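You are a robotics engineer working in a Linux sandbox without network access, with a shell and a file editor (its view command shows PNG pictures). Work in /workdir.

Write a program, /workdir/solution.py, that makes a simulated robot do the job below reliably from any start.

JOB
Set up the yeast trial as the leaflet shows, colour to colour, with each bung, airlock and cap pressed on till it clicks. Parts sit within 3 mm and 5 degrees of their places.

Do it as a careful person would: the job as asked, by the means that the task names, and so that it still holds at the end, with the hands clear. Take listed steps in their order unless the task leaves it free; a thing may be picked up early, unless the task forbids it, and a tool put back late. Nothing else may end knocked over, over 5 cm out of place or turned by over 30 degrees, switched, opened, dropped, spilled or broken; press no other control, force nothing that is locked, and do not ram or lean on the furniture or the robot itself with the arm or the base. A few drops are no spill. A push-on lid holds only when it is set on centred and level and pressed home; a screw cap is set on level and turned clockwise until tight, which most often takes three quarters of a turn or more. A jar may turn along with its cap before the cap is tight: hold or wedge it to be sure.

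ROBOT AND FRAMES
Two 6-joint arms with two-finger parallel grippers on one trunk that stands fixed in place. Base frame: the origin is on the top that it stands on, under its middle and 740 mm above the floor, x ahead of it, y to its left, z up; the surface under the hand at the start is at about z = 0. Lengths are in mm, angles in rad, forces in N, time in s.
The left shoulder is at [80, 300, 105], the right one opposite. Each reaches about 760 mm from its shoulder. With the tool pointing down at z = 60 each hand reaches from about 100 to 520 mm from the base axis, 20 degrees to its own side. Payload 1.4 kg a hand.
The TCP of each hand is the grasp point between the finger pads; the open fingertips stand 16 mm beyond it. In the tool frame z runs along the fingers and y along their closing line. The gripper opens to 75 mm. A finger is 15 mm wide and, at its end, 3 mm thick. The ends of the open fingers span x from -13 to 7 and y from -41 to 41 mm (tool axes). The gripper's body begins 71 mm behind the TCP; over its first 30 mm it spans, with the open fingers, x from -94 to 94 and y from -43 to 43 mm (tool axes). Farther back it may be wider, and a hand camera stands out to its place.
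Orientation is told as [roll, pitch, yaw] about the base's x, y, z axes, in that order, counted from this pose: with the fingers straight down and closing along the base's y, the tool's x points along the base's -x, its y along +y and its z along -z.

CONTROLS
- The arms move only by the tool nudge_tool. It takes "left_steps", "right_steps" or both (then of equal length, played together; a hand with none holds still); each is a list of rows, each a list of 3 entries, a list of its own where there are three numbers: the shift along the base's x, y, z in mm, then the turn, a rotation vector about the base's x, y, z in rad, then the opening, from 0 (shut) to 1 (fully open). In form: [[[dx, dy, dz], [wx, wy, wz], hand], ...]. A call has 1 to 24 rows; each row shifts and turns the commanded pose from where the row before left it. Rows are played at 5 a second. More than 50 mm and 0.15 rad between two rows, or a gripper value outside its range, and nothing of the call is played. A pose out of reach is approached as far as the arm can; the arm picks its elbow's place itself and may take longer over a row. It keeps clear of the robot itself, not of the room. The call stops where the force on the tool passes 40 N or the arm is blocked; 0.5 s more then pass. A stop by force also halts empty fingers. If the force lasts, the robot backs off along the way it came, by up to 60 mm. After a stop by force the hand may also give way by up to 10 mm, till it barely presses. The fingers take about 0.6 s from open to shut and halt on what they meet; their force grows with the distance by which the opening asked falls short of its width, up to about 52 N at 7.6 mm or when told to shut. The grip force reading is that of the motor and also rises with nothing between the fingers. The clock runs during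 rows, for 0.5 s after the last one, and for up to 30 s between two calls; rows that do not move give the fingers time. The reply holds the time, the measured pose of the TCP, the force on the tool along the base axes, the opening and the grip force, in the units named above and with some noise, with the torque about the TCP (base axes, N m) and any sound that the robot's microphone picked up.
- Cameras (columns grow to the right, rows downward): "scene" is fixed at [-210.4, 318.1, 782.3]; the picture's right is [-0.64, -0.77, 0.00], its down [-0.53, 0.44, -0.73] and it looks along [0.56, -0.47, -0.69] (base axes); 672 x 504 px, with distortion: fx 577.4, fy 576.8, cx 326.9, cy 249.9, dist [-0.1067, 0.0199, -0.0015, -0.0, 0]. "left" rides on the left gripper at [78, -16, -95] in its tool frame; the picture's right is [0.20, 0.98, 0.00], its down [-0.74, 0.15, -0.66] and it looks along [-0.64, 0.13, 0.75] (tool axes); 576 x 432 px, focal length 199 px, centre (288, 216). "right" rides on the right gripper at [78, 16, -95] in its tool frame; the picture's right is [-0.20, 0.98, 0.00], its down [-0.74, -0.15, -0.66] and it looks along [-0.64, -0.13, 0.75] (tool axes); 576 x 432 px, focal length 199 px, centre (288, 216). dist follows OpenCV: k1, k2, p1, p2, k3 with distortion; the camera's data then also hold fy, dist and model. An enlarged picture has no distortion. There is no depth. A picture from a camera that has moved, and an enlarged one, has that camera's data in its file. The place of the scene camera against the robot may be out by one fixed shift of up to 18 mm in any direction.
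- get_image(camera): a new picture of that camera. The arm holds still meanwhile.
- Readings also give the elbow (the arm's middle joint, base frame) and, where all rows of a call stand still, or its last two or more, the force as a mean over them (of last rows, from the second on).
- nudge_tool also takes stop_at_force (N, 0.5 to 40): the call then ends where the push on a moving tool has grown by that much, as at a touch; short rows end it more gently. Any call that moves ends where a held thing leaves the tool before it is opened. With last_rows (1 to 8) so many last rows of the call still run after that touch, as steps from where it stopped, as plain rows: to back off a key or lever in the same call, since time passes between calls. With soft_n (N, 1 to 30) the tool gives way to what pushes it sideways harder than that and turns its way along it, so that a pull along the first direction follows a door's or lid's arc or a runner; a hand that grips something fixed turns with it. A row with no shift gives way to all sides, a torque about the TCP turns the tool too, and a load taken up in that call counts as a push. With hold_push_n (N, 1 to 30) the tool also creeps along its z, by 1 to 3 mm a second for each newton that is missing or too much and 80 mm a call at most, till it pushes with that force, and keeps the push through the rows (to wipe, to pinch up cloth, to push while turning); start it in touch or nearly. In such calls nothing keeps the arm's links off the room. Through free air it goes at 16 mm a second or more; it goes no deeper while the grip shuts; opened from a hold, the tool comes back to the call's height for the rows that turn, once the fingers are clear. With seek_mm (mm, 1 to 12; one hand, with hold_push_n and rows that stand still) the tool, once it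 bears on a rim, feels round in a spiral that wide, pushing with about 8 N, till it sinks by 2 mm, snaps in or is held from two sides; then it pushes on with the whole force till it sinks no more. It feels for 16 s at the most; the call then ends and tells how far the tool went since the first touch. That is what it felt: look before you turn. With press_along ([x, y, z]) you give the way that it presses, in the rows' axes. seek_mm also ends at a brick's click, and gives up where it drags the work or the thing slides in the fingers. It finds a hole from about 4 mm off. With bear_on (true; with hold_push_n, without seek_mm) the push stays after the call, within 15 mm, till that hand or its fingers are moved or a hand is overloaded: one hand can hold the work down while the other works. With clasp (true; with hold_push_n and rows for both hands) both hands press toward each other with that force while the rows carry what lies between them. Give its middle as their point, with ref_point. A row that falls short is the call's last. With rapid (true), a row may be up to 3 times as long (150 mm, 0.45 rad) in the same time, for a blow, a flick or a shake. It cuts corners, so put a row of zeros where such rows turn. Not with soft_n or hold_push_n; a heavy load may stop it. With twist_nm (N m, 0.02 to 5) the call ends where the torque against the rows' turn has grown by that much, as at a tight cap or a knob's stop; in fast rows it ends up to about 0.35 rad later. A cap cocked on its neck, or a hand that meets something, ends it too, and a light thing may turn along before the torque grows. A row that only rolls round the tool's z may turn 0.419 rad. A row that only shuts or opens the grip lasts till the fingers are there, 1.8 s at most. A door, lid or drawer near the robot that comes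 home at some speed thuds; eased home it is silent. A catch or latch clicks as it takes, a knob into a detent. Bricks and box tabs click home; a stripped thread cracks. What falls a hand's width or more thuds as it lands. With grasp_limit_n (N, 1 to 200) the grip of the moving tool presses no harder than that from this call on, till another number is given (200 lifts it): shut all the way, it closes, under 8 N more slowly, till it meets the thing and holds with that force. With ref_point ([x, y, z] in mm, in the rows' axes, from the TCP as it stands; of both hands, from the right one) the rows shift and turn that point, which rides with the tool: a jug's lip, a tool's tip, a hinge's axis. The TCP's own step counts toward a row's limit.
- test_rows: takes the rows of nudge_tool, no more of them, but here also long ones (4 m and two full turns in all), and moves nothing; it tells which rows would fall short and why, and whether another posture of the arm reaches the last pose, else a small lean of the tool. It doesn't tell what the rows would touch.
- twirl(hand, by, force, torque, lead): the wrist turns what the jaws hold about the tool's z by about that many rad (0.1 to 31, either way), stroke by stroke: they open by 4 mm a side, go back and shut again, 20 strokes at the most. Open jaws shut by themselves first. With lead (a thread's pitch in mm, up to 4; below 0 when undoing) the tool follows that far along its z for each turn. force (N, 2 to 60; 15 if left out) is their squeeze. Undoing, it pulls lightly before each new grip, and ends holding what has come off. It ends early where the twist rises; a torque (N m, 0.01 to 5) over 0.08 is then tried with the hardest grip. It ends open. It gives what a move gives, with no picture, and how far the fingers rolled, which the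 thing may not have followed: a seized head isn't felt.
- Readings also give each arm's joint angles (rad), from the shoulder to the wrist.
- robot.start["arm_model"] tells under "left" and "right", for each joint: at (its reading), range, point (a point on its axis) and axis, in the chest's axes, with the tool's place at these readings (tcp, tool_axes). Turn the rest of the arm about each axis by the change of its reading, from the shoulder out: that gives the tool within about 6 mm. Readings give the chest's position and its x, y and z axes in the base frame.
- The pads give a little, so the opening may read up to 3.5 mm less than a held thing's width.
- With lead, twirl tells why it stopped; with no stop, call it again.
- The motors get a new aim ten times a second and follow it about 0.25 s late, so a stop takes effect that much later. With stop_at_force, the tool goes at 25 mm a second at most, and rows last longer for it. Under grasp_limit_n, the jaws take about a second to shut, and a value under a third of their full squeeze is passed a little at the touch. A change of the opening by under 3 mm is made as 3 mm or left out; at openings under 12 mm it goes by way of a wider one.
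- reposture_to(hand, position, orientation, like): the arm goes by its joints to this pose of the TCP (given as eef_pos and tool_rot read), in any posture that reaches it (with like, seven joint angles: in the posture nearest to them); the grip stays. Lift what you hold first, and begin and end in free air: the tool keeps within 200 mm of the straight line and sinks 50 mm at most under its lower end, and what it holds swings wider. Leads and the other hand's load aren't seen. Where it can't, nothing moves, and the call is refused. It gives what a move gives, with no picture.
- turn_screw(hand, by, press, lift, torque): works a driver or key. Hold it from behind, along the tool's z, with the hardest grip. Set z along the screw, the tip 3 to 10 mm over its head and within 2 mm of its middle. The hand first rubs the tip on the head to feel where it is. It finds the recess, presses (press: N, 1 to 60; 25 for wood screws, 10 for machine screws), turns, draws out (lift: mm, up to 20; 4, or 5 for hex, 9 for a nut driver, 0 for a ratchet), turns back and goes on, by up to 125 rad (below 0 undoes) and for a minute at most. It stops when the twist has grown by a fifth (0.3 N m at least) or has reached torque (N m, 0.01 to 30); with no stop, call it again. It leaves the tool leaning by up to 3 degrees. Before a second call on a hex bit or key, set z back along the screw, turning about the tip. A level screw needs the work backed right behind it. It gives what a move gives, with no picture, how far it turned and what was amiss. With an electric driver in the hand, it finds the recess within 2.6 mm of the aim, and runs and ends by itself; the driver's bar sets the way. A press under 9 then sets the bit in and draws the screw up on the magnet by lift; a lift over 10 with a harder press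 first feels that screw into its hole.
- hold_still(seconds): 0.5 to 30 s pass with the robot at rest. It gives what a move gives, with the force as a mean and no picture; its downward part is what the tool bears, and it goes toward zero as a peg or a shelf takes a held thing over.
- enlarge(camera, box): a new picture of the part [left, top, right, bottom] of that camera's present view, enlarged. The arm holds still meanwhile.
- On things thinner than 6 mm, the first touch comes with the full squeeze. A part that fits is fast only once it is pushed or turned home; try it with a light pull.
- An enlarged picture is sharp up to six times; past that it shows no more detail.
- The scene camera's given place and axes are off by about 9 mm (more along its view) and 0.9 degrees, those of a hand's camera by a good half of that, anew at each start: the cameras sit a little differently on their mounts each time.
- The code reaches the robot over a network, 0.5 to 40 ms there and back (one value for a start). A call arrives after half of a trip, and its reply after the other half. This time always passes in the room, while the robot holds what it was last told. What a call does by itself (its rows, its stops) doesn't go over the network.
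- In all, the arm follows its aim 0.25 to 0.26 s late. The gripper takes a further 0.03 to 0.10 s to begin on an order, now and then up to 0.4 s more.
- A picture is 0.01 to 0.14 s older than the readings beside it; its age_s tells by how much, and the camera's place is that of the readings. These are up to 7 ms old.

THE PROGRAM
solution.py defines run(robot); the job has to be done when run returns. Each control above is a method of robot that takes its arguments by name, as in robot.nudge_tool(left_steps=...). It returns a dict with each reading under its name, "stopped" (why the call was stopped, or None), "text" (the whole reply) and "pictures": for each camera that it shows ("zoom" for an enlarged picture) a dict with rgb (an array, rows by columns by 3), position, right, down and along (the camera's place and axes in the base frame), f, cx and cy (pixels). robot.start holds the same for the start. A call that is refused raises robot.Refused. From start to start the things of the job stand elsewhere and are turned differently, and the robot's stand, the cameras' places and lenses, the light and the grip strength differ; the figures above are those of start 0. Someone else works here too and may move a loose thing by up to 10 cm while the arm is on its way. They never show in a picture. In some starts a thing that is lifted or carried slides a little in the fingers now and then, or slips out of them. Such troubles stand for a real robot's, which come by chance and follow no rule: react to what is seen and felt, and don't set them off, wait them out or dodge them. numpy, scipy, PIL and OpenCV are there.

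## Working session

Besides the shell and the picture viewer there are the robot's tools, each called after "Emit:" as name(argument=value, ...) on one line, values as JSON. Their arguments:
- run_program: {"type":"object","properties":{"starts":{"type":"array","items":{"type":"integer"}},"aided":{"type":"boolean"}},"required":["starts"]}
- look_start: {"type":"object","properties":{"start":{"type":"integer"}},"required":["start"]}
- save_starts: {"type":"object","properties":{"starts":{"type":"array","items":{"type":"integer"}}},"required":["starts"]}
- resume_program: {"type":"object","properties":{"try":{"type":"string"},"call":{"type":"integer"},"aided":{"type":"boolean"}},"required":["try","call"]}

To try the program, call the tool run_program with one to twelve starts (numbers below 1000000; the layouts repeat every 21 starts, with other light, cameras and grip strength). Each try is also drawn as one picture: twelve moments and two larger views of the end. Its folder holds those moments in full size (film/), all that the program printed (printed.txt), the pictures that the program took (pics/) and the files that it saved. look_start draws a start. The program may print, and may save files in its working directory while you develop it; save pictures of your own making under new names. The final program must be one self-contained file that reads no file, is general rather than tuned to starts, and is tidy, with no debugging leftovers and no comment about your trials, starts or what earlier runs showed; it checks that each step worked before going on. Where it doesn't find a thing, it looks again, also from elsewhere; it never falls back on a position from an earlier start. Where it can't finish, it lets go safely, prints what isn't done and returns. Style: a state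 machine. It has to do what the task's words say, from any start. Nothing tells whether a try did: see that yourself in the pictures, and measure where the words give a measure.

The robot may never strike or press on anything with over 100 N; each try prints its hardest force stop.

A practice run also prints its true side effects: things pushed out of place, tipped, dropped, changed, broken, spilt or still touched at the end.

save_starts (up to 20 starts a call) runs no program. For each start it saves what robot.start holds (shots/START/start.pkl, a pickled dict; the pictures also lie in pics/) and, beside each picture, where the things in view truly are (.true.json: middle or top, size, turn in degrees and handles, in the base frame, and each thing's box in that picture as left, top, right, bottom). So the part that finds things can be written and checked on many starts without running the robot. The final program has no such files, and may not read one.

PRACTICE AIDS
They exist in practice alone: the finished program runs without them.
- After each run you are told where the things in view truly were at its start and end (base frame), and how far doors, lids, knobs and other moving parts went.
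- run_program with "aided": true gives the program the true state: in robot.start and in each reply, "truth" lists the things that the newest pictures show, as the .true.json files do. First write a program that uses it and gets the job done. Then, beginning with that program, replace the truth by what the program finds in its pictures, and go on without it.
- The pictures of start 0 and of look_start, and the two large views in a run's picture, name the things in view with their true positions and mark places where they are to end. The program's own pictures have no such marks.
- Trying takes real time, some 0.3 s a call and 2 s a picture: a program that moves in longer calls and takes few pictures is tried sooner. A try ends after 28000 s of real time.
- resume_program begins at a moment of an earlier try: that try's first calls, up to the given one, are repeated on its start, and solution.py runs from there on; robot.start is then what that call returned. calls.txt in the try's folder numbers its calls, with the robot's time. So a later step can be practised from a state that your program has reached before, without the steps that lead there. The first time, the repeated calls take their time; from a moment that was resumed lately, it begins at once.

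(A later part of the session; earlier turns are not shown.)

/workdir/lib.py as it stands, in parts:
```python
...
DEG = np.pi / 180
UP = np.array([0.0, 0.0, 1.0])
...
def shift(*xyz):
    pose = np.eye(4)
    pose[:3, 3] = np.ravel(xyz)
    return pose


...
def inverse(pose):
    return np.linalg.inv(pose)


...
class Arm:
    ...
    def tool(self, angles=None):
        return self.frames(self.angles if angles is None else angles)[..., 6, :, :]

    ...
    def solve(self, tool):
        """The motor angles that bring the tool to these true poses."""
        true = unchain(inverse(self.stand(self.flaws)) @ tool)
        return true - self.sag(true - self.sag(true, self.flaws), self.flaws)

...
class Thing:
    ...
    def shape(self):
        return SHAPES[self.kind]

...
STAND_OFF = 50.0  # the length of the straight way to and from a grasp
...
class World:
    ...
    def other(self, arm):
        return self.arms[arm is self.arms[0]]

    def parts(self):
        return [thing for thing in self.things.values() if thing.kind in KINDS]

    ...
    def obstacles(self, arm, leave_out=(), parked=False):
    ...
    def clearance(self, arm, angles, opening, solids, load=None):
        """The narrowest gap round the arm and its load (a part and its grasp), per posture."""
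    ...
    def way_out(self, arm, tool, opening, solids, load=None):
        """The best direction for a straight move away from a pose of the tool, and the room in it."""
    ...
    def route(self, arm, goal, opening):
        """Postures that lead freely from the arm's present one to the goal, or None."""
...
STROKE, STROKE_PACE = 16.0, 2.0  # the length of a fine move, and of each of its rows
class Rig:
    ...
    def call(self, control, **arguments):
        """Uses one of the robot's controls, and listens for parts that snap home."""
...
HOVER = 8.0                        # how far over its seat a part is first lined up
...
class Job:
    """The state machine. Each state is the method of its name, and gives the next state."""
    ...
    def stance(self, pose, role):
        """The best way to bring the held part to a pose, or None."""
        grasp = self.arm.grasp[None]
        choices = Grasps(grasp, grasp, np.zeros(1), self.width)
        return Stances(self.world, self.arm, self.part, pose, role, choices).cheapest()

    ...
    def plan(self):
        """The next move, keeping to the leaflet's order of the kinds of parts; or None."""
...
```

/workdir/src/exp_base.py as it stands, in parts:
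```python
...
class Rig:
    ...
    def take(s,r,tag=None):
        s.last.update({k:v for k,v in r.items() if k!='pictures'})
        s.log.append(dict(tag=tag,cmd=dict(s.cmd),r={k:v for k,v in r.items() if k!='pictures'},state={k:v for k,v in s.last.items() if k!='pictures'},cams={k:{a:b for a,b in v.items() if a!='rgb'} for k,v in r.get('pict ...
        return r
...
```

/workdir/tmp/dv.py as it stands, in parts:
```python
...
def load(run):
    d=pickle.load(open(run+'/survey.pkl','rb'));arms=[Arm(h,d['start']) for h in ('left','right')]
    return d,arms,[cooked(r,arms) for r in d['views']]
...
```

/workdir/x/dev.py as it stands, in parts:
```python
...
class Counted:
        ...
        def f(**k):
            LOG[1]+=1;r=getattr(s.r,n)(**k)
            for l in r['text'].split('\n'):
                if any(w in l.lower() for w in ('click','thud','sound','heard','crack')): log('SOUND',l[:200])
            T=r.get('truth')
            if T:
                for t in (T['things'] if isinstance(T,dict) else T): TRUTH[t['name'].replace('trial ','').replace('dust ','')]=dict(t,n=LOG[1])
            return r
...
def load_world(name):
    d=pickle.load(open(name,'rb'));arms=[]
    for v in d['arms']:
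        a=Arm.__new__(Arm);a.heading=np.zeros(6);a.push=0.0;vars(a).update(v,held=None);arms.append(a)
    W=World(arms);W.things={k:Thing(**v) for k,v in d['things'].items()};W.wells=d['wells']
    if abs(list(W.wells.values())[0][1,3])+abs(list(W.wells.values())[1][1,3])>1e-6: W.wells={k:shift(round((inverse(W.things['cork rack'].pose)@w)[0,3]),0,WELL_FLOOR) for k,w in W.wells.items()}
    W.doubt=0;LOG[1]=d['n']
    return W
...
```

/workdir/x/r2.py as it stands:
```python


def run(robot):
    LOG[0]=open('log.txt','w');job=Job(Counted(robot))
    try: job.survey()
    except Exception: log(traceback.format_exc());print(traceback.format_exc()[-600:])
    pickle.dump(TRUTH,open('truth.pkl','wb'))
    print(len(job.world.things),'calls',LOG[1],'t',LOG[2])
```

```bash
cd /workdir && ./lz 031_start145 0 2000 "BA|True|False|line |LINE_UP|rack 0\.|m blue bottle|m cork|in [0-9]|push|twist|grip|LIFT|CARRY|INSERT|PRESS|TWIST|RELEASE|CHECK" 170 | head -150
```

```text
0 SURVEY 
58 leaflet 305 389
58 stand 0.42 0.51
58 level [-0. 0.2 4.5] [0.2 0.7 0. -1.1 0.5 -0.6 0.1 -0. -1.3 0.2]
94 leaflet 571 401
94 stand 0.54 0.88
94 level [0.1 -0.1 -1.5] [-0. 1.1 -1.6 -0.7 0.5 -0.4 0.4 -0.9 0.3 -0.1 0.6]
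144 leaflet 646 402
144 stand 0.42 0.91
144 level [-0. -0.1 1. ] [0.1 0.8 -0.4 -0.4 1.4 -0.2 0. -0.9 0.3 -0.2 0.2]
144 labels -1 [[0, 0, 0], [0, 0, 0], [0, 0, 0]]
144 labels 1 [[0, 0, 8.6], [0, 3, 0], [9.4, 0, 0]]
144 white leaflet [503.3 109.3 133.9] lean 60.0 
144 cork rack [416.1 -89.5 20.4] lean 0.0 
144 wood stand [679.3 -236.5 14.3] lean 0.0 
144 red cap [718.5 -166.8 7.9] lean 0 [704, -171, 8] tilt 0 yaw -92.0
144 red bung [250.5 332. 13.7] lean 0 [240, 330, 14] tilt 0 yaw -25.0
144 red airlock [570.9 -285.2 17. ] lean 90 [556, -289, 17] tilt 90 yaw 136.0
144 red bottle [186.6 -86.6 65.6] lean 0 [174, -89, 64] tilt 0 yaw -171.0
144 yellow bung [60.4 87.2 14. ] lean 0 [48, 87, 14] tilt 0 yaw 145.0
144 yellow bottle [260.5 102.5 64. ] lean 0 [248, 101, 64] tilt 0 yaw -1.0
144 yellow cap [472.7 -402.7 7.1] lean 0 [457, -404, 8] tilt 0 yaw 53.0
144 yellow airlock [796.7 -323.7 16.2] lean 90 [781, -328, 17] tilt 90 yaw 6.0
144 blue bung [355.9 76. 14.4] lean 0 [344, 74, 14] tilt 0 yaw -144.0
144 blue cap [370.3 -373.9 7.8] lean 0 [356, -375, 8] tilt 0 yaw -8.0
144 blue airlock [404.8 -240.4 16.8] lean 90 [391, -242, 17] tilt 90 yaw 37.0
144 blue bottle [344.3 -143.5 64.4] lean 0 [331, -146, 64] tilt 0 yaw -176.0
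144 move red cap right leave 13.77 w 41 h 18.48 tilt 50 [12. 62.3 -44.4 24.2 -2. 3.1] [160. 30.]
148 m red cap 0.68 1 [718.8 -166.6 3.6] lean 0.3 d [0.3 0.2 -4.3] [704, -171, 8] tilt 0 yaw -92.0
150 m red cap 0.43 0.13 [720.3 -165.9 3.4] lean 0.4 d [1.6 0.7 -0.2] [704, -171, 8] tilt 0 yaw -92.0
150 TROUBLE the red cap is not where it was
150 RECOVER red cap
150 LET_GO red cap
153 SEARCH red cap
160 found red cap [719.7 -165.6 3.9] lean 0 [704, -171, 8] tilt 0 yaw -92.0
160 move red cap right leave 14.39 w 41 h 20.86 tilt 46 [8.7 69.2 -60.3 39.4 13.2 -12.2] [280. -300.]
163 m red cap 0.53 0.67 [719. -166.5 3.6] lean 0.3 d [-0.8 -0.9 -0.4] [704, -171, 8] tilt 0 yaw -92.0
165 m red cap 0.4 0.01 [720.4 -166.8 4.5] lean 0.3 d [1.5 -0.2 0.9] [704, -171, 8] tilt 0 yaw -92.0
165 TROUBLE the red cap is not where it was
165 RECOVER red cap
165 LET_GO red cap
168 SEARCH red cap
175 found red cap [714.1 -168.4 10.1] lean 0 [704, -171, 8] tilt 0 yaw -92.0
175 move red cap right leave 12.99 w 41 h 18.48 tilt 50 [8.5 63.9 -48.4 28.8 14.3 -11.1] [160. 30.]
178 m red cap 0.58 0.58 [717.3 -165.6 4.3] lean 0.3 d [3.2 2.9 -5.8] [704, -171, 8] tilt 0 yaw -92.0
180 m red cap 0.33 0 [722.7 -170.8 6.2] lean 2.4 d [5.1 -5.4 1.9] [704, -171, 8] tilt 0 yaw -92.0
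180 TROUBLE the red cap is not where it was
180 RECOVER red cap
180 LET_GO red cap
183 SEARCH red cap
190 found red cap [718.3 -167.5 5.9] lean 0 [704, -171, 8] tilt 0 yaw -92.0
190 move red cap right leave 13.3 w 41 h 19.77 tilt 48 [8.7 70.5 -62.1 37.8 13.6 -11.6] [160. 30.]
193 m red cap 0.53 0.75 [719.6 -166.7 4.1] lean 0.3 d [1.3 0.9 -1.8] [704, -171, 8] tilt 0 yaw -92.0
195 m red cap 0.4 0 [724.4 -164.9 2.6] lean 1.1 d [4.8 1.7 -1.5] [704, -171, 8] tilt 0 yaw -92.0
195 TROUBLE the red cap is not where it was
195 RECOVER red cap
195 LET_GO red cap
198 SEARCH red cap
216 found red cap [712.3 -169.4 9.2] lean 0 [704, -171, 8] tilt 0 yaw -92.0
216 move red cap right leave 13.21 w 41 h 18.48 tilt 50 [8.4 63. -46.6 27.8 14.4 -11.2] [160. 30.]
219 m red cap 0.58 0.44 [717.4 -167.9 3.9] lean 0.5 d [5. 1.5 -5.3] [704, -171, 8] tilt 0 yaw -92.0
219 TROUBLE the red cap is not where it was
219 RECOVER red cap
219 LET_GO red cap
221 SEARCH red cap
228 found red cap [720.3 -166.8 6. ] lean 0 [704, -171, 8] tilt 0 yaw -92.0
228 move red cap right leave 13.36 w 41 h 19.77 tilt 48 [9.8 68.7 -58.2 34.6 8.5 -6.5] [160. 30.]
231 m red cap 0.57 0.78 [719. -166.7 4.2] lean 0.2 d [-1.4 0.1 -1.8] [704, -171, 8] tilt 0 yaw -92.0
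233 m red cap 0.42 0.01 [722.8 -165.7 3.5] lean 0.7 d [3.7 1. -0.6] [704, -171, 8] tilt 0 yaw -92.0
233 TROUBLE the red cap is not where it was
233 RECOVER red cap
233 LET_GO red cap
236 SEARCH red cap
243 found red cap [722.9 -165.9 4.8] lean 0 [704, -171, 8] tilt 0 yaw -92.0
243 move red cap right leave 13.74 w 41 h 19.77 tilt 48 [12. 68. -56.3 32.5 -2. 3.1] [160. 30.]
246 m red cap 0.64 1 [719. -167.4 4.3] lean 0.2 d [-3.9 -1.5 -0.5] [704, -171, 8] tilt 0 yaw -92.0
248 m red cap 0.47 0.18 [717.9 -167.8 3.9] lean 0.5 d [-1.2 -0.4 -0.3] [704, -171, 8] tilt 0 yaw -92.0
248 TROUBLE the red cap is not where it was
248 RECOVER red cap
248 LET_GO red cap
251 SEARCH red cap
258 found red cap [713.6 -168.1 8.6] lean 0 [704, -171, 8] tilt 0 yaw -92.0
258 move red cap right leave 13.36 w 41 h 18.48 tilt 50 [9.6 61.7 -43.7 25.1 9. -6.3] [160. 30.]
261 m red cap 0.6 0.74 [717.6 -169.4 4. ] lean 0.3 d [4. -1.3 -4.7] [704, -171, 8] tilt 0 yaw -92.0
263 m red cap 0.32 0 [718. -168.1 4.5] lean 0.9 d [0.5 1.2 0.6] [704, -171, 8] tilt 0 yaw -92.0
263 TROUBLE the red cap is not where it was
263 RECOVER red cap
263 LET_GO red cap
266 SEARCH red cap
273 found red cap [718.6 -166.7 3.8] lean 0 [704, -171, 8] tilt 0 yaw -92.0
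273 move red cap right leave 15.53 w 41 h 20.3 tilt 46 [10.9 66.7 -54.9 34.6 3.1 -1.9] [280. -300.]
276 m red cap 0.6 0.85 [718.8 -167.1 3.9] lean 0.3 d [0.2 -0.3 0.1] [704, -171, 8] tilt 0 yaw -92.0
278 m red cap 0.55 0.25 [719.1 -166.7 4. ] lean 0.4 d [0.3 0.3 0.1] [704, -171, 8] tilt 0 yaw -92.0
278 TROUBLE the red cap is not where it was
278 RECOVER red cap
278 LET_GO red cap
281 move yellow bottle right seat 1.52 w 35 h 123.72 tilt 40 [63.5 10.9 8.7 32.5 -0.2 1.3] [416.1 -89.5]
284 m yellow bottle 0.62 0.81 [260.4 102.6 62.3] lean 0.1 d [-0.1 -0. -1.7] [248, 101, 64] tilt 0 yaw -1.0
286 m yellow bottle 0.66 0.83 [260.6 102.5 62.2] lean 0.2 d [0.3 0.2 -0.1] [248, 101, 64] tilt 0 yaw -1.0
292 m yellow bottle 0.69 0.9 [249.1 82.6 105. ] lean 1.6 d [-1.1 -1.5 -0.1] [238, 80, 105] tilt 2 yaw -1.0
294 m yellow bottle 0.6 0.9 [404. -94.9 121.3] lean 2.7 d [0.4 0.1 -0.3] [391, -99, 121] tilt 3 yaw -34.0
304 m yellow bottle 0.61 0.88 [417.3 -89.2 107.6] lean 0.1 d [0.3 0.3 0.4] [404, -92, 108] tilt 0 yaw -32.0
309 m yellow bottle 0.61 0.76 [416.1 -89.5 71.5] lean 0.2 d [-1.7 -0.5 1.2] [404, -91, 72] tilt 0 yaw -33.0
310 move red bottle left seat 1.53 w 35 h 123.72 tilt 40 [-73.5 1.8 17.8 30.2 1.6 -2.8] [349.9 -23.2]
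315 m red bottle 0.54 0.79 [187.7 -87.2 63.8] lean 0.3 d [1.4 -0.7 -1.9] [174, -89, 64] tilt 0 yaw -171.0
317 m red bottle 0.58 0.88 [188.2 -87.2 63.7] lean 0.2 d [0.4 -0. -0.1] [174, -89, 64] tilt 0 yaw -171.0
321 m red bottle 0.6 0.92 [180.5 -66.9 107.7] lean 1.3 d [-0.8 0.4 0.5] [167, -68, 106] tilt 2 yaw -171.0
323 m red bottle 0.52 0.88 [344.6 -18.4 120.4] lean 1.8 d [-0.6 0.2 -0.6] [332, -20, 120] tilt 2 yaw -149.0
329 m red bottle 0.54 0.88 [350.1 -24.7 107.8] lean 0.2 d [0.7 -0.5 0.5] [337, -26, 106] tilt 0 yaw -150.0
336 m red bottle 0.54 0.88 [348.8 -23.6 107. ] lean 0.1 d [-0. 0.2 -0.1] [336, -25, 106] tilt 0 yaw -151.0
341 m red bottle 0.52 0.62 [348.8 -22.7 72.7] lean 0.0 d [-0.6 1. -0.2] [337, -26, 72] tilt 0 yaw -151.0
342 move blue bottle right seat 1.53 w 35 h 123.72 tilt 40 [23.4 -14.3 33.4 36.5 13.6 -16.3] [484.4 -157.1]
347 m blue bottle 0.59 0.75 [343.7 -143.2 64.5] lean 0.4 d [-0.5 0.8 0.1] [331, -146, 64] tilt 0 yaw -176.0
349 m blue bottle 0.67 0.79 [343.7 -143.4 64.3] lean 0.3 d [-0. -0.3 -0.2] [331, -146, 64] tilt 0 yaw -176.0
353 m blue bottle 0.64 0.85 [328.9 -157.6 109.8] lean 1.0 d [-0.3 -1.4 -0.2] [316, -160, 109] tilt 1 yaw -175.0
355 m blue bottle 0.68 0.83 [469.1 -159.9 122.5] lean 2.6 d [0.6 -0.6 0.2] [455, -162, 123] tilt 3 yaw 158.0
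374 TROUBLE the blue bottle cannot be lined up
374 RECOVER blue bottle
376 m blue bottle 0.69 0.83 [472.6 -161.9 156.6] lean 0.8 d [-0.5 0.1 -0.2] [459, -164, 156] tilt 1 yaw 158.0
378 SET_DOWN blue bottle
379 m blue bottle 0.68 0.81 [179.7 47.5 81.6] lean 2.4 d [0.9 0.9 0.1] [166, 46, 82] tilt 3 yaw -152.0
384 m blue bottle 0.7 0.56 [191. 60. 63.5] lean 0.0 d [1. 0. -0.5] [179, 59, 64] tilt 0 yaw -151.0
384 move blue bottle right seat 1.52 w 35 h 123.72 tilt 40 [70. -3.3 24.3 31.3 -0.5 1.7] [484.4 -157.1]
387 m blue bottle 0.64 0.73 [190.9 60.8 62.4] lean 0.0 d [-0.1 0.8 -1. ] [179, 59, 64] tilt 0 yaw -151.0
389 m blue bottle 0.65 0.75 [191.4 60.6 62.9] lean 0.2 d [0.7 -0. 0.4] [179, 59, 64] tilt 0 yaw -151.0
393 m blue bottle 0.67 0.83 [183.1 40.3 106.9] lean 1.4 d [-0.6 -1.1 -0.3] [172, 38, 107] tilt 2 yaw -151.0
395 m blue bottle 0.68 0.81 [471.8 -160.8 124.9] lean 1.4 d [0. -0.4 0.2] [458, -163, 125] tilt 1 yaw 158.0
414 TROUBLE the blue bottle cannot be lined up
414 RECOVER blue bottle
416 m blue bottle 0.69 0.81 [472.7 -161.1 156.4] lean 0.3 d [-0.6 -0.2 -0.3] [459, -164, 156] tilt 0 yaw 159.0
418 SET_DOWN blue bottle
419 m blue bottle 0.69 0.83 [179. 48.5 82.5] lean 1.7 d [-0.1 1.3 0.4] [166, 47, 83] tilt 2 yaw -150.0
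424 m blue bottle 0.71 0.32 [190.6 59.3 62.4] lean 0.3 d [0.5 -1. -1.6] [179, 60, 64] tilt 0 yaw -150.0
424 move blue bottle right seat 1.52 w 35 h 123.72 tilt 40 [70. -3.2 24.3 31.4 -0.5 1.7] [484.4 -157.1]
427 m blue bottle 0.64 0.69 [190.6 61. 63.1] lean 0.1 d [0.2 2. 0.7] [179, 60, 64] tilt 0 yaw -150.0
429 m blue bottle 0.66 0.75 [192.4 60.3 62.7] lean 0.2 d [1.9 -0.6 -0.4] [179, 60, 64] tilt 0 yaw -150.0
433 m blue bottle 0.68 0.83 [185.7 39.3 107.9] lean 1.6 d [1.5 0.6 0.4] [174, 38, 108] tilt 2 yaw -150.0
435 m blue bottle 0.69 0.85 [469.2 -165.8 120.7] lean 2.1 d [-0.5 -0.9 0. ] [456, -168, 120] tilt 2 yaw 159.0
454 TROUBLE the blue bottle cannot be lined up
454 RECOVER blue bottle
456 m blue bottle 0.68 0.83 [473.4 -160.6 156.4] lean 0.8 d [0.2 0.4 -0.2] [460, -163, 156] tilt 1 yaw 159.0
457 SET_DOWN blue bottle
458 m blue bottle 0.67 0.81 [176.6 44.7 79.2] lean 2.7 d [0.1 1. 0.1] [164, 43, 79] tilt 3 yaw -150.0
463 m blue bottle 0.67 0.71 [190.5 60.6 63.3] lean 0.1 d [0.6 0.6 -0.7] [179, 60, 64] tilt 0 yaw -149.0
463 move blue bottle right seat 1.53 w 35 h 123.72 tilt 40 [70.1 -3.3 24.3 31.2 -0.6 1.8] [484.4 -157.1]
466 m blue bottle 0.63 0.71 [190.8 61.8 63.1] lean 0.1 d [0.2 1.3 -0.2] [179, 60, 64] tilt 0 yaw -149.0
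468 m blue bottle 0.65 0.79 [191.3 61.9 62.9] lean 0.2 d [0.6 0.2 -0.1] [179, 60, 64] tilt 0 yaw -149.0
473 m blue bottle 0.7 0.83 [182. 41.6 106.4] lean 1.6 d [0.3 -1.8 -0.2] [171, 40, 106] tilt 2 yaw -149.0
475 m blue bottle 0.68 0.83 [469.7 -165.1 122.8] lean 1.4 d [-0.3 -0.7 0.2] [457, -167, 123] tilt 2 yaw 160.0
494 TROUBLE the blue bottle cannot be lined up
```

```bash
cd /workdir && cat > mo <<'E'
#!/usr/bin/env python3
# mo RUN call... : montage of the fits' overlays
import sys,glob,cv2,numpy as np
ims=[]
for c in sys.argv[2:]:
    if '-' in c:
        a,b=map(int,c.split('-'));fs=[f for f in sorted(glob.glob(f'runs/{sys.argv[1]}*/fits/*.jpg')) if a<=int(f.split('/')[-1][:4])<=b]
    else: fs=sorted(glob.glob(f'runs/{sys.argv[1]}*/fits/{int(c):04d}*.jpg'))
    ims+=[cv2.resize(cv2.imread(f),(340,255)) for f in fs]
n=4
while len(ims)%n: ims.append(0*ims[0])
cv2.imwrite('tmp/mo.png',np.vstack([np.hstack(ims[i:i+n]) for i in range(0,len(ims),n)]))
E
chmod +x mo; ./mo 031_start145 148 150 163 165 178 180 276 278; ls runs/031_start145 | head -30; ls runs/031_start145/pics | head
```

```text
calls.txt
film
film.png
fits
log.txt
pics
printed.txt
solution.py
state.pkl
state144.pkl
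state153.pkl
state160.pkl
state168.pkl
state175.pkl
state183.pkl
state190.pkl
state198.pkl
state216.pkl
state221.pkl
state228.pkl
state236.pkl
state243.pkl
state251.pkl
state258.pkl
state266.pkl
state273.pkl
state281.pkl
state310.pkl
state342.pkl
state384.pkl
000_left.json
000_left.png
000_right.json
000_right.png
000_scene.json
000_scene.png
007_left.json
007_left.png
011_left.json
011_left.png
```

View /workdir/tmp/mo.png

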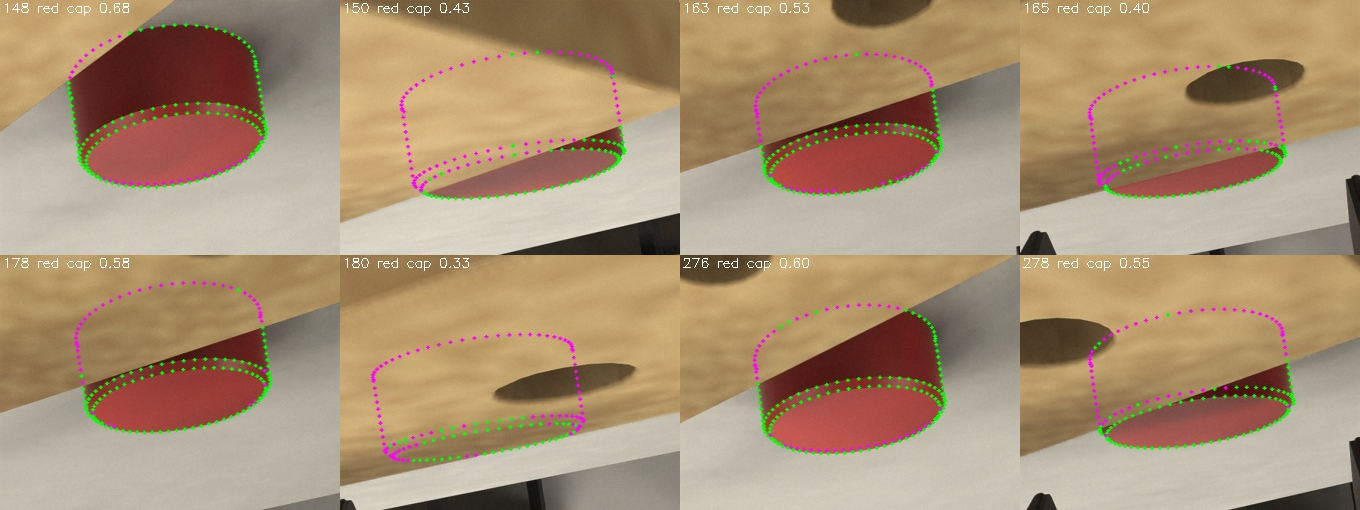

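```bash
cd /workdir && for s in 128 135 142 145; do echo == $s; grep -B7 "no free way" runs/031_start$s/log.txt | grep -E "move|no free|stance|LIFT|CARRY|APPROACH|SEARCH" | sed 's/T0://g; s/\.0,/,/g; s/\.0\]/]/g; s/\[ */[/g; s/  */ /g' | cut -c1-170 | head -24; done
```

```text
== 128
[656 1074s] move blue cap right seat 3.55 w 41 h 20.89 tilt 30.0 [-39.1 1.2 37.3 40.5 27.1 -66.9] [359.7 -199.8]
[656 1074s] APPROACH blue cap
[656 1074s] TROUBLE the right arm finds no free way
== 135
[695 1166s] LIFT yellow bottle
[697 1167s] CARRY yellow bottle
[697 1167s] stance 0.9 [32.8 -17. 33.5 37.5 -17.4 23.2]
[697 1167s] TROUBLE the right arm finds no free way
[713 1207s] LIFT yellow bottle
[715 1208s] CARRY yellow bottle
[715 1208s] stance 0.85 [31.7 -17.7 34.4 36. -13.9 17. ]
[715 1208s] TROUBLE the right arm finds no free way
[734 1258s] LIFT yellow bottle
[736 1259s] CARRY yellow bottle
[736 1259s] stance 0.88 [33.5 -16.3 33.4 37.3 -19.1 23.6]
[736 1259s] TROUBLE the right arm finds no free way
[752 1301s] LIFT yellow bottle
[754 1303s] CARRY yellow bottle
[754 1303s] stance 0.83 [31.5 -17.5 34.2 36. -13.7 16.9]
[754 1303s] TROUBLE the right arm finds no free way
[770 1347s] LIFT yellow bottle
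[772 1348s] CARRY yellow bottle
[772 1348s] stance 0.85 [31.8 -18. 34.4 36.3 -14. 17.1]
[772 1348s] TROUBLE the right arm finds no free way
[790 1398s] LIFT yellow bottle
[792 1400s] CARRY yellow bottle
[792 1400s] stance 0.81 [31.8 -18. 34.6 36.2 -14. 17.5]
[792 1400s] TROUBLE the right arm finds no free way
== 142
[602 1004s] move yellow airlock right seat 12.0 w 34 h 40.37 tilt -80.0 [14.5 37.9 -15.2 54.6 -7.9 28.4] [357.7 -203.1]
[602 1004s] APPROACH yellow airlock
[602 1004s] TROUBLE the right arm finds no free way
[612 1053s] LIFT yellow airlock
[614 1054s] CARRY yellow airlock
[614 1054s] stance 7.36 [54.5 -5.9 52.6 17.1 -76.7 -108. ]
[614 1054s] TROUBLE the right arm finds no free way
== 145
[496 1148s] CARRY blue bottle
[496 1148s] stance 0.8 [70.2 -3.7 25.1 29.7 -1. 2.8]
[496 1148s] TROUBLE the right arm finds no free way
[538 1216s] CARRY blue bottle
[538 1216s] stance 0.81 [70. -3.6 24.9 30.2 -0.5 2.2]
[538 1216s] TROUBLE the right arm finds no free way
[675 1482s] LIFT blue bottle
[677 1484s] CARRY blue bottle
[677 1484s] stance 0.83 [18.3 10.7 7.6 33.6 0.3 1. ]
[677 1484s] TROUBLE the right arm finds no free way
[693 1533s] SEARCH red bung
[700 1545s] move yellow bung left seat 4.34 w 38 h 29.66 tilt 40.0 [-75.8 -31.9 63. 30.8 -29.3 41.4] [416.2 -89.4]
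[700 1545s] APPROACH yellow bung
[700 1545s] TROUBLE the left arm finds no free way
[701 1576s] move yellow bung left seat 4.34 w 38 h 29.66 tilt 40.0 [-75.8 -31.9 63. 30.8 -29.3 41.4] [416.2 -89.4]
[701 1576s] APPROACH yellow bung
[701 1576s] TROUBLE the left arm finds no free way
```

```bash
cd /workdir && ./lz 031_start137 770 1030 "BA|True|False|line |LINE_UP|rack 0\.|m cork|twist|LIFT|CARRY|INSERT|PRESS|TWIST|RELEASE|CHECK" 170 | head -90
```

```text
771 m red cap 0.41 0.65 [328.4 -15.8 213.3] lean 6.6 d [-2. 3.4 0.8] [106, -144, 8] tilt 180 yaw 160.0
773 m red cap 0.41 0.67 [326.5 -15.8 213.3] lean 6.3 d [-1.9 -0. 0. ] [106, -144, 8] tilt 180 yaw 160.0
776 grip 21.8 9.5 [0.6 -0.4 0.9]
776 TROUBLE the fingers missed the red cap
776 RECOVER red cap
776 LET_GO red cap
777 SEARCH red cap
812 found red cap [109.6 -141.7 9.8] lean 0 [106, -144, 8] tilt 180 yaw 160.0
812 move red cap left seat 3.4 w 41 h 20.89 tilt 30 [-83.3 23.1 11. 23.1 -8.9 11.3] [337.8 -18.7]
817 m red cap 0.74 1 [112.2 -142.6 8.4] lean 0.2 d [2.7 -1. -1.3] [106, -144, 8] tilt 180 yaw 160.0
819 m red cap 0.67 1 [112.3 -142.5 8. ] lean 0.9 d [0.1 0.3 -0.5] [106, -144, 8] tilt 180 yaw 160.0
821 grip 39.5 6.9 [-0. 0.6 1.2]
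823 m red cap 0.77 1 [113. -131. 57.2] lean 0.9 d [0.5 -0.4 0. ] [109, -132, 56] tilt 180 yaw 160.0
825 m red cap 0.69 1 [335. -20.2 249.6] lean 1.4 d [0.4 0.3 0.1] [331, -25, 250] tilt 178 yaw -149.0
828 m red airlock 0.54 0.9 [339. -18.1 171.3] lean 0.2 d [1.3 0.8 0. ] [336, -24, 170] tilt 0 yaw -106.0
830 m red airlock 0.59 0.92 [338.5 -19.1 171.4] lean 0.3 d [-0.6 -0.9 0.1] [336, -24, 170] tilt 0 yaw -106.0
832 m red airlock 0.55 0.95 [337.8 -19.3 171. ] lean 0.4 d [-0.7 -0.2 -0.4] [336, -24, 170] tilt 0 yaw -106.0
834 m red airlock 0.57 0.92 [338.8 -18.5 171.3] lean 0.5 d [0.9 0.8 0.2] [336, -24, 170] tilt 0 yaw -106.0
835 m red cap 0.72 1 [339. -19.8 227.5] lean 0.5 d [-0.1 -0.6 -0.2] [335, -25, 227] tilt 179 yaw -149.0
836 in 6 [0.3 -0.8 3.6] [-0.4 -0.8 0.1] F [1.2 -1.8 4.8] w 39.5 [335, -24, 222] tilt 180 yaw -149 [336, -25, 170] tilt 0 yaw -106.0
838 in 0 [5.1 -8.1 8. ] [-2.3 -2.5 -0. ] F [0.5 -0.8 9.4] w 39.5 [341, -30, 222] tilt 179 yaw -149 [339, -28, 171] tilt 2 yaw -106.0
839 push 5.0 off [4.6 -4. 8.4] [-1.8 -1.6 0.1] F [0. -0.1 13.5] w 39.5 [345, -35, 222] tilt 177 yaw -149 [342, -31, 171] tilt 3 yaw -
840 push 10.0 off [5.8 -4.4 8.1] [-1.8 -1.7 0.2] F [-0.5 0.9 17.4] w 39.5 [346, -36, 222] tilt 176 yaw -149 [342, -32, 171] tilt 4 yaw 
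841 push 15.0 off [6.3 -4.1 6.2] [-1.5 -1.6 0.3] F [-0.3 1.7 20.5] w 39.5 [347, -36, 222] tilt 176 yaw -149 [343, -31, 171] tilt 4 yaw 
842 push 20.0 off [5.4 -2.3 4. ] [-1.1 -1.2 0.2] F [-1.8 1.2 20.9] w 39.5 [345, -33, 222] tilt 176 yaw -149 [341, -29, 171] tilt 3 yaw 
846 m red cap 0.25 0.58 [338.9 -19.3 213.7] lean 2.2 d [-0. -0.3 -0.1] [400, -93, 16] tilt 0 yaw -158.0
847 m red airlock 0.53 0.82 [338.1 -18.9 170.4] lean 0.6 d [-0.8 -0.4 -0.9] [336, -24, 170] tilt 0 yaw -106.0
847 SEARCH red cap
931 SEARCH red cap
1011 move yellow cap right seat 4.16 w 41 h 19.84 tilt 40 [26.7 53.6 -34.1 34.4 -17.8 22.3] [406.3 -84.7]
1015 m yellow cap 0.77 1 [611.4 -60.1 6.9] lean 0.3 d [0.1 -1.6 -0.4] [607, -67, 8] tilt 0 yaw -158.0
1017 m yellow cap 0.76 1 [610.6 -59.3 6.9] lean 0.1 d [-0.8 0.7 -0. ] [607, -67, 8] tilt 0 yaw -158.0
1019 grip 40.0 10.7 [-2.2 -1.1 -0.1]
1021 m yellow cap 0.89 1 [595.7 -59.7 56.1] lean 0.3 d [0.8 1.6 1.8] [592, -68, 56] tilt 0 yaw -159.0
1023 m yellow cap 0.88 1 [406.6 -88.7 235.8] lean 1.2 d [0.4 0.4 -0. ] [403, -95, 236] tilt 1 yaw -128.0
1026 m yellow airlock 0.25 0.07 [407.1 -84.9 174.6] lean 0.4 d [0.7 -0.3 2.7] [219, -306, 27] tilt 90 yaw 81.0
1028 m yellow airlock 0.26 0.04 [410.5 -84.3 172.9] lean 0.0 d [4.3 0.4 0.9] [219, -306, 27] tilt 90 yaw 81.0
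1030 m yellow airlock 0.25 0.06 [407. -82.9 173.6] lean 0.3 d [0.6 1.9 1.7] [219, -306, 27] tilt 90 yaw 81.0
```

```bash
cd /workdir && grep -nE "SOUND|STOP" runs/031_start137/log.txt | cut -c1-200 | tail -22; python3 - <<'E'
import pickle,glob
last=None
for f in sorted(glob.glob('runs/031_start137/fits/*.pkl')):
    d=pickle.load(open(f,'rb'));t=d['truth'].get('yellow airlock')
    if t and (t['centre'],t['tilt'])!=last: print(f[-22:],t['n'],t['centre'],t['tilt']);last=(t['centre'],t['tilt'])
E
./mo 031_start137 739 741 745 748 771 773 817 819 823 825 835 846
```

```text
566:[619 1050s] SOUND heard: snap
600:[648 1091s] SOUND heard: snap
632:[680 1144s] SOUND heard: snap
645:[691 1162s] STOP stopped in row 4 (right hand): the force on the tool passed its limit at 44 N (the readings are from after the stop); the commanded pose is now the measured one ['stops so far', '
681:[731 1230s] SOUND heard: snap
717:[765 1282s] SOUND heard: thud
its/0113_m_airlock.pkl 113 [563.0, -135.0, 17.0] 90
its/0657_m_airlock.pkl 657 [564.0, -135.0, 17.0] 90
its/0664_m_airlock.pkl 664 [546.0, -140.0, 17.0] 91
its/0667_m_airlock.pkl 667 [386.0, -110.0, 216.0] 1
7/fits/0670_m_bung.pkl 670 [403.0, -92.0, 203.0] 1
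7/fits/0672_m_bung.pkl 672 [400.0, -91.0, 197.0] 1
7/fits/0674_m_bung.pkl 674 [402.0, -90.0, 198.0] 1
its/0675_m_airlock.pkl 675 [403.0, -90.0, 198.0] 1
its/0684_m_airlock.pkl 684 [403.0, -91.0, 170.0] 0
its/0702_m_airlock.pkl 702 [219.0, -306.0, 27.0] 90
```

View /workdir/tmp/mo.png

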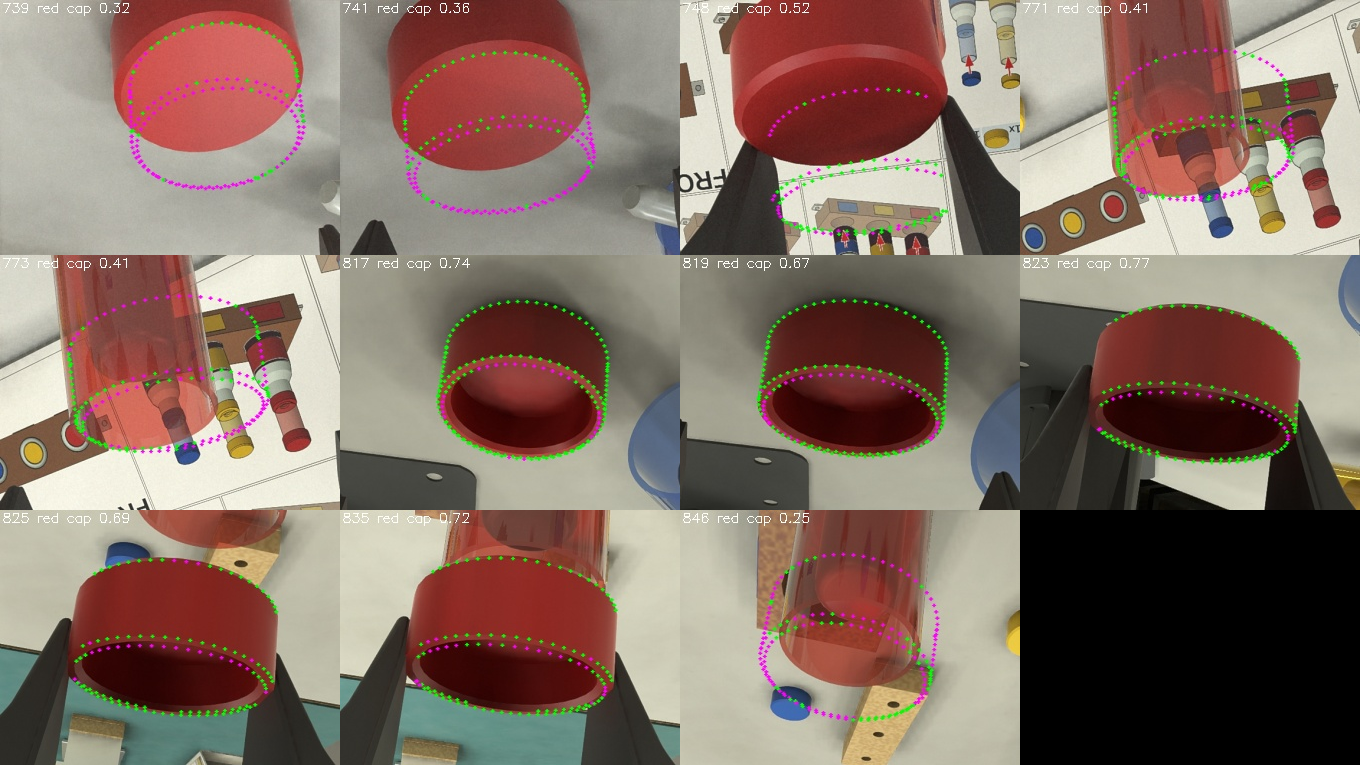

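```bash
cd /workdir && cat tmp/p1.py; cat py; cat build.py; cat tmp/ed.py; ls runs/031_start135/*.pkl | tr '\n' ' ' | sed 's#runs/031_start135/##g'; ./lz 031_start135 640 715 "BA|True|False|line |LINE_UP|rack 0\.|m cork|twist|INSERT|PRESS|TWIST|RELEASE|CHECK" 170 | head -40
```

```text
from r2 import *
def desc(m):
    g=m.take.grasp
    al=np.degrees(np.arctan2(length(g[:2,2])*np.sign(-g[2,0]),-g[2,2]))
    x='' if m.role=='seat' else f" w{m.take.width} h{g[2,3]:.0f} {m.part.kind} @{m.goal[0,3]:.0f},{m.goal[1,3]:.0f}"
    return f"{m.take.arm.name[0]}{al:.0f}{dict(seat='',leave='>')[m.role]}({m.cost:.0f}{x})"
for s in map(int,sys.argv[1:]):
    W=real(s) if s>100 else tworld(s);out=[];t0=time.time()
    if s==114: W.wells={c:shift(x*np.sign(W.wells['red'][0,3] or 1),0,WELL_FLOOR) for c,x in zip(COLOURS,(95,0,-95))}
    J=Job.__new__(Job);J.world=W;J.tries=Counter();J.vetted=set()
    for k,c in W.missing():
        p=W.things[f'{c} {k}']=Thing(k,c,shift(-300,0,0));J.vetted.add(p)
    for i in range(24):
        for p in W.parts():
            if p.pose[0,3]<-299 and (p.kind=='bottle' or W.support(p).home): p.pose=W.seat(p);p.home=True
        m=J.plan()
        if m is None: break
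        J.vetted.discard(m.part)
        out.append(m.part.colour[0]+':'+desc(m));m.part.pose=m.goal;m.part.home=m.role=='seat'
    print(s,' '.join(out),'LEFT',[str(p) for p in W.parts() if not p.home],round(time.time()-t0),flush=True)
#!/bin/bash
cd /workdir && python3 build.py && OMP_NUM_THREADS=1 OPENBLAS_NUM_THREADS=1 PYTHONPATH=/workdir:/workdir/tmp:$PYTHONPATH python3 "$@"
"""build.py [final] extra...  -> solution.py (or lib.py)"""
import sys,glob,re
args=sys.argv[1:]
src=''.join(open(f).read() for f in sorted(glob.glob('/workdir/m/[a-y]*_*.py')))
open('/workdir/lib.py','w').write(src)
if args and args[0]=='final':
    src='\n'.join(l for l in src.split('\n') if not l.rstrip().endswith('# DEV')).rstrip()+'\n'
    open('/workdir/solution.py','w').write(src)
elif args:
    open('/workdir/solution.py','w').write(src+''.join(open(a).read() for a in args))
def sub(path, old, new, count=1):
    path='/workdir/m/'+path
    s=open(path).read()
    assert old in s, (path, old)
    open(path,'w').write(s.replace(old,new,count))
def between(path, a, b, new):
    path='/workdir/m/'+path
    s=open(path).read()
    i=s.index(a); j=s.index(b,i) if b else len(s)
    open(path,'w').write(s[:i]+new+s[j:])
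state.pkl state142.pkl state183.pkl state223.pkl state286.pkl state319.pkl state363.pkl state402.pkl state441.pkl state482.pkl state522.pkl state561.pkl state602.pkl state644.pkl state685.pkl state706.pkl state724.pkl state745.pkl state763.pkl state781.pkl state801.pkl state819.pkl state857.pkl state893.pkl state931.pkl trace.pkl 644 m blue bottle 0.66 0.52 [337.1 0.9 63.9] lean 0.4 d [-3.1 0.6 -0.1] [333, 3, 64] tilt 0 yaw -133.0
644 move blue bottle right seat 1.55 w 35 h 123.72 tilt 40 [50. 3.6 16.8 31.4 -7.5 10.1] [406.2 -232.7]
647 m blue bottle 0.58 0.79 [339.4 1.2 63.6] lean 0.1 d [2.6 0.6 -0.3] [333, 3, 64] tilt 0 yaw -133.0
649 m blue bottle 0.64 0.83 [339.9 2.9 63.7] lean 0.3 d [0.6 1.9 0.2] [333, 3, 64] tilt 0 yaw -133.0
653 grip 34.6 47.3 [0. -0.1 0.6]
653 LIFT blue bottle
655 m blue bottle 0.67 0.85 [323.3 -12.5 109.9] lean 2.0 d [-0.5 -2. 0.3] [316, -11, 109] tilt 2 yaw -134.0
655 CARRY blue bottle
657 m blue bottle 0.64 0.88 [412.6 -251.7 126.7] lean 1.3 d [0.1 0.4 0.5] [407, -250, 126] tilt 2 yaw -172.0
676 TROUBLE the blue bottle cannot be lined up
676 RECOVER blue bottle
678 m blue bottle 0.68 0.88 [394. -232.1 152.5] lean 0.6 d [-0.5 0. -0.3] [388, -230, 152] tilt 1 yaw -173.0
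678 CARRY blue bottle
679 SET_DOWN blue bottle
680 m blue bottle 0.64 0.88 [345.2 -28. 86.3] lean 2.6 d [0.7 0.1 0.2] [338, -26, 86] tilt 3 yaw -140.0
685 m blue bottle 0.64 0.57 [338.1 -1. 63.5] lean 0.4 d [-2.1 -1.4 -0.5] [332, 3, 64] tilt 0 yaw -140.0
685 move yellow bottle right seat 1.58 w 35 h 123.72 tilt 40 [68.6 -10.6 29.9 33.2 15.1 -17.4] [339.3 -165.3]
688 m yellow bottle 0.62 0.85 [158.3 30.6 63.6] lean 0.2 d [1. 3.5 -0.1] [151, 31, 64] tilt 0 yaw 31.0
690 m yellow bottle 0.66 0.85 [157.8 30.4 63.6] lean 0.2 d [-0.6 -0.1 0. ] [151, 31, 64] tilt 0 yaw 31.0
695 grip 34.6 46.2 [0.3 0. 1.5]
695 LIFT yellow bottle
697 m yellow bottle 0.67 0.9 [158.9 9.1 109.9] lean 1.3 d [-0.2 -0.9 0.1] [152, 10, 109] tilt 2 yaw 31.0
697 CARRY yellow bottle
697 TROUBLE the right arm finds no free way
697 RECOVER yellow bottle
699 m yellow bottle 0.72 0.9 [163. -5.6 156.2] lean 1.5 d [-0.3 -0.2 -0.5] [156, -5, 156] tilt 2 yaw 31.0
699 CARRY yellow bottle
700 SET_DOWN yellow bottle
701 m yellow bottle 0.66 0.88 [199. 32. 89.7] lean 2.4 d [0.5 0.5 0.8] [192, 33, 89] tilt 2 yaw 7.0
706 m yellow bottle 0.62 0.81 [188.3 60.4 63.8] lean 0.2 d [-1.7 0.2 -0.2] [181, 63, 64] tilt 0 yaw 7.0
706 move yellow bottle right seat 1.56 w 35 h 123.72 tilt 40 [68.4 -2.7 23.2 30.3 7.8 -8.1] [339.3 -165.3]
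709 m yellow bottle 0.63 0.83 [189.2 62.4 63.5] lean 0.1 d [0.9 2.2 -0.2] [181, 63, 64] tilt 0 yaw 7.0
711 m yellow bottle 0.64 0.85 [188.2 62.7 63.7] lean 0.3 d [-1.2 0.5 0.1] [181, 63, 64] tilt 0 yaw 7.0
713 grip 33.8 46.9 [-0.1 -0.9 0.7]
713 LIFT yellow bottle
715 m yellow bottle 0.7 0.92 [185.2 41.8 109.3] lean 1.4 d [1. -1.5 -0.4] [178, 43, 109] tilt 2 yaw 7.0
715 CARRY yellow bottle
715 TROUBLE the right arm finds no free way
715 RECOVER yellow bottle
```

```bash
cd /workdir && cat tmp/r2.py | head -40; cat > tmp/rt.py <<'E'
from r2 import *
def trial(f,carry=True):
    W=load_world(f);J=Job.__new__(Job);J.world=W;J.tries=Counter();J.vetted=set(W.parts())
    if 'start135' in f: J.tries['blue bottle']=99
    if 'start145' in f: J.tries['blue bottle']=99*('700' in f);J.tries['red cap']=99
    if 'start128' in f: J.tries['yellow bottle']=99
    if 'start142' in f: J.tries['blue bottle']=99
    m=J.plan();arm=m.take.arm;print(f,m.part,m.role,arm.name)
    o=W.other(arm);o.angles=o.rest
    g=arm.solve(shift(STAND_OFF*m.take.way)@m.take.tool)
    def rt(g,op):
        t=time.time();so=W.obstacles(arm);ld=arm.held and (arm.held,arm.grasp)
        r=W.route(arm,g,op);print('  from',arm.angles/DEG,'to',g/DEG,'room',W.clearance(arm,np.array([arm.angles,g]),op,so,ld),r and len(r),round(time.time()-t,1))
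        if r is None: print('     line',W.clearance(arm,np.linspace(arm.angles,g,20),op,so,ld))
    rt(g,m.take.opening)
    J.arm,J.part,J.move=arm,m.part,m;arm.held,arm.grasp=m.part,m.take.grasp
    way,_=W.way_out(arm,m.take.tool,m.take.width,W.obstacles(arm),(m.part,m.take.grasp))
    arm.angles=arm.solve(shift(STAND_OFF*way)@m.take.tool);m.part.pose=arm.tool()@inverse(arm.grasp)
    st=J.stance(m.goal,m.role);rt(arm.solve(shift((HOVER+STROKE+m.part.shape.sinks*(m.role=='seat'))*UP)@st.tool),m.take.width)
for f in sys.argv[1:]: trial(f)
E
ls runs/031_start128/state6* runs/031_start142/state6* runs/031_start145/state[67]*; ./py tmp/rt.py runs/031_start135/state706.pkl runs/031_start128/state656.pkl runs/031_start142/state602.pkl runs/031_start145/state700.pkl
```

```text
from w import *
def real(s):
    W=load_world(glob.glob(f'runs/029_start{s}/state.pkl')[0])
    for a in W.arms: a.angles=a.rest.copy()
    return W
if __name__=='__main__':
  for s,n in ((113,'yellow airlock'),(113,'red cap'),(116,'blue airlock'),(118,'red airlock'),(19,'yellow airlock'),(19,'red cap'),(123,'yellow airlock')):
    W=real(s) if s>100 else tworld(s);p=W.things[n];print(s,n,p.middle.round(),p.pose[:3,2].round(2))
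    for a in W.arms:
        sol=W.obstacles(a,[p],parked=True)
        if length(p.middle[:2]-a.foot[:2,3])>780: continue
        G=[(h,w,z) for h,w in ((8,9),(15,9),(34,34),(40,34),(58,34),(76,34),(83,34)) for z in (13,)] if p.kind=='airlock' else [(8,41,12),(8,41,15)]
        for h,w,z in G:
            out=[]
            for mis in (0,12,24):
                poses=np.array([shift(0,0,h)@turn(0,m*DEG)@turn(1,np.pi-t)@shift(-1,0,-z) for t in np.arange(-180,180,4)*DEG for m in {mis,-mis}])
                tools=(p.pose@turn(2,np.arange(0,360,5)*DEG)@poses[:,None]).reshape(-1,4,4)
                q=a.solve(tools);ok=(leeway(q)>.03)&(np.abs(tools[:,2,1])<.5);q=q[ok];tools=tools[ok]
                if not len(q): out.append('-');continue
                c=W.clearance(a,q,w+16,sol);i=c.argmax()
                out.append(f'{c[i]:.0f} tilt {180-lean(tools[i])/DEG:.0f} slant {np.arcsin(tools[i][2,1])/DEG:.0f} lee {leeway(q[i])/DEG:.0f}')
            print('  ',a.name,h,z,out)
runs/031_start128/state625.pkl
runs/031_start128/state656.pkl
runs/031_start128/state689.pkl
runs/031_start142/state602.pkl
runs/031_start142/state625.pkl
runs/031_start142/state657.pkl
runs/031_start142/state687.pkl
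runs/031_start145/state627.pkl
runs/031_start145/state668.pkl
runs/031_start145/state686.pkl
runs/031_start145/state693.pkl
runs/031_start145/state700.pkl
runs/031_start145/state701.pkl
runs/031_start145/state738.pkl
runs/031_start145/state760.pkl
runs/031_start145/state792.pkl
runs/031_start135/state706.pkl yellow bottle seat right
  from [71.  -8.7 19.1 36.6 -1.2  3.9] to [67.7 -6.2 15.6 41.4  8.2 -8.5] room [30.2 31.3] 1 0.0
  from [67.7 -6.2 15.6 41.4  8.2 -8.5] to [ 31.2 -16.9  20.6  49.4 -12.9  16.7] room [31.2 24. ] None 12.2
     line [ 31.2  33.8  30.6  30.2  30.3  19.5  13.8  14.4   7.   -4.3 -13.7 -18.  -21.6 -18.8 -12.   -2.    7.5  18.3  23.1  24. ]
runs/031_start128/state656.pkl blue cap seat right
  from [ 71.6  -3.1  41.9 -41.1 -72.   10.9] to [-41.4  -2.7  29.3  53.5  27.4 -69.5] room [17.7 35. ] 2 13.2
  from [-41.4  -2.7  29.3  53.5  27.4 -69.5] to [ 18.7  -2.8 -13.7  73.5  -1.3   7.7] room [36.3 24. ] 2 0.2
runs/031_start142/state602.pkl yellow airlock seat right
  from [ 68.  -23.   54.4 -35.9 -74.2   7.3] to [ 14.9  36.5 -24.3  65.1  -8.   28.8] room [17.9 10. ] 3 0.6
  from [ 14.9  36.5 -24.3  65.1  -8.   28.8] to [  54.2  -12.6   46.4   26.1  -77.  -111.4] room [10.  22.3] 3 2.4
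runs/031_start145/state700.pkl yellow bung seat left
  from [ 49.4  19.1   3.1  64.2 -26.2 -94.7] to [-70.7 -36.5  53.5  47.9 -31.6  46.8] room [36. 22.] None 14.4
     line [ 36.   30.9  19.4 -15.3 -41.9 -61.  -55.  -56.  -38.5 -26.2   4.1  30.   24.1   8.7  14.8  12.    5.9  13.7  25.2  22. ]
  from [-70.7 -36.5  53.5  47.9 -31.6  46.8] to [-50.6  31.4 -35.   54.7   9.1 -11.5] room [22. 24.] 2 0.2
```

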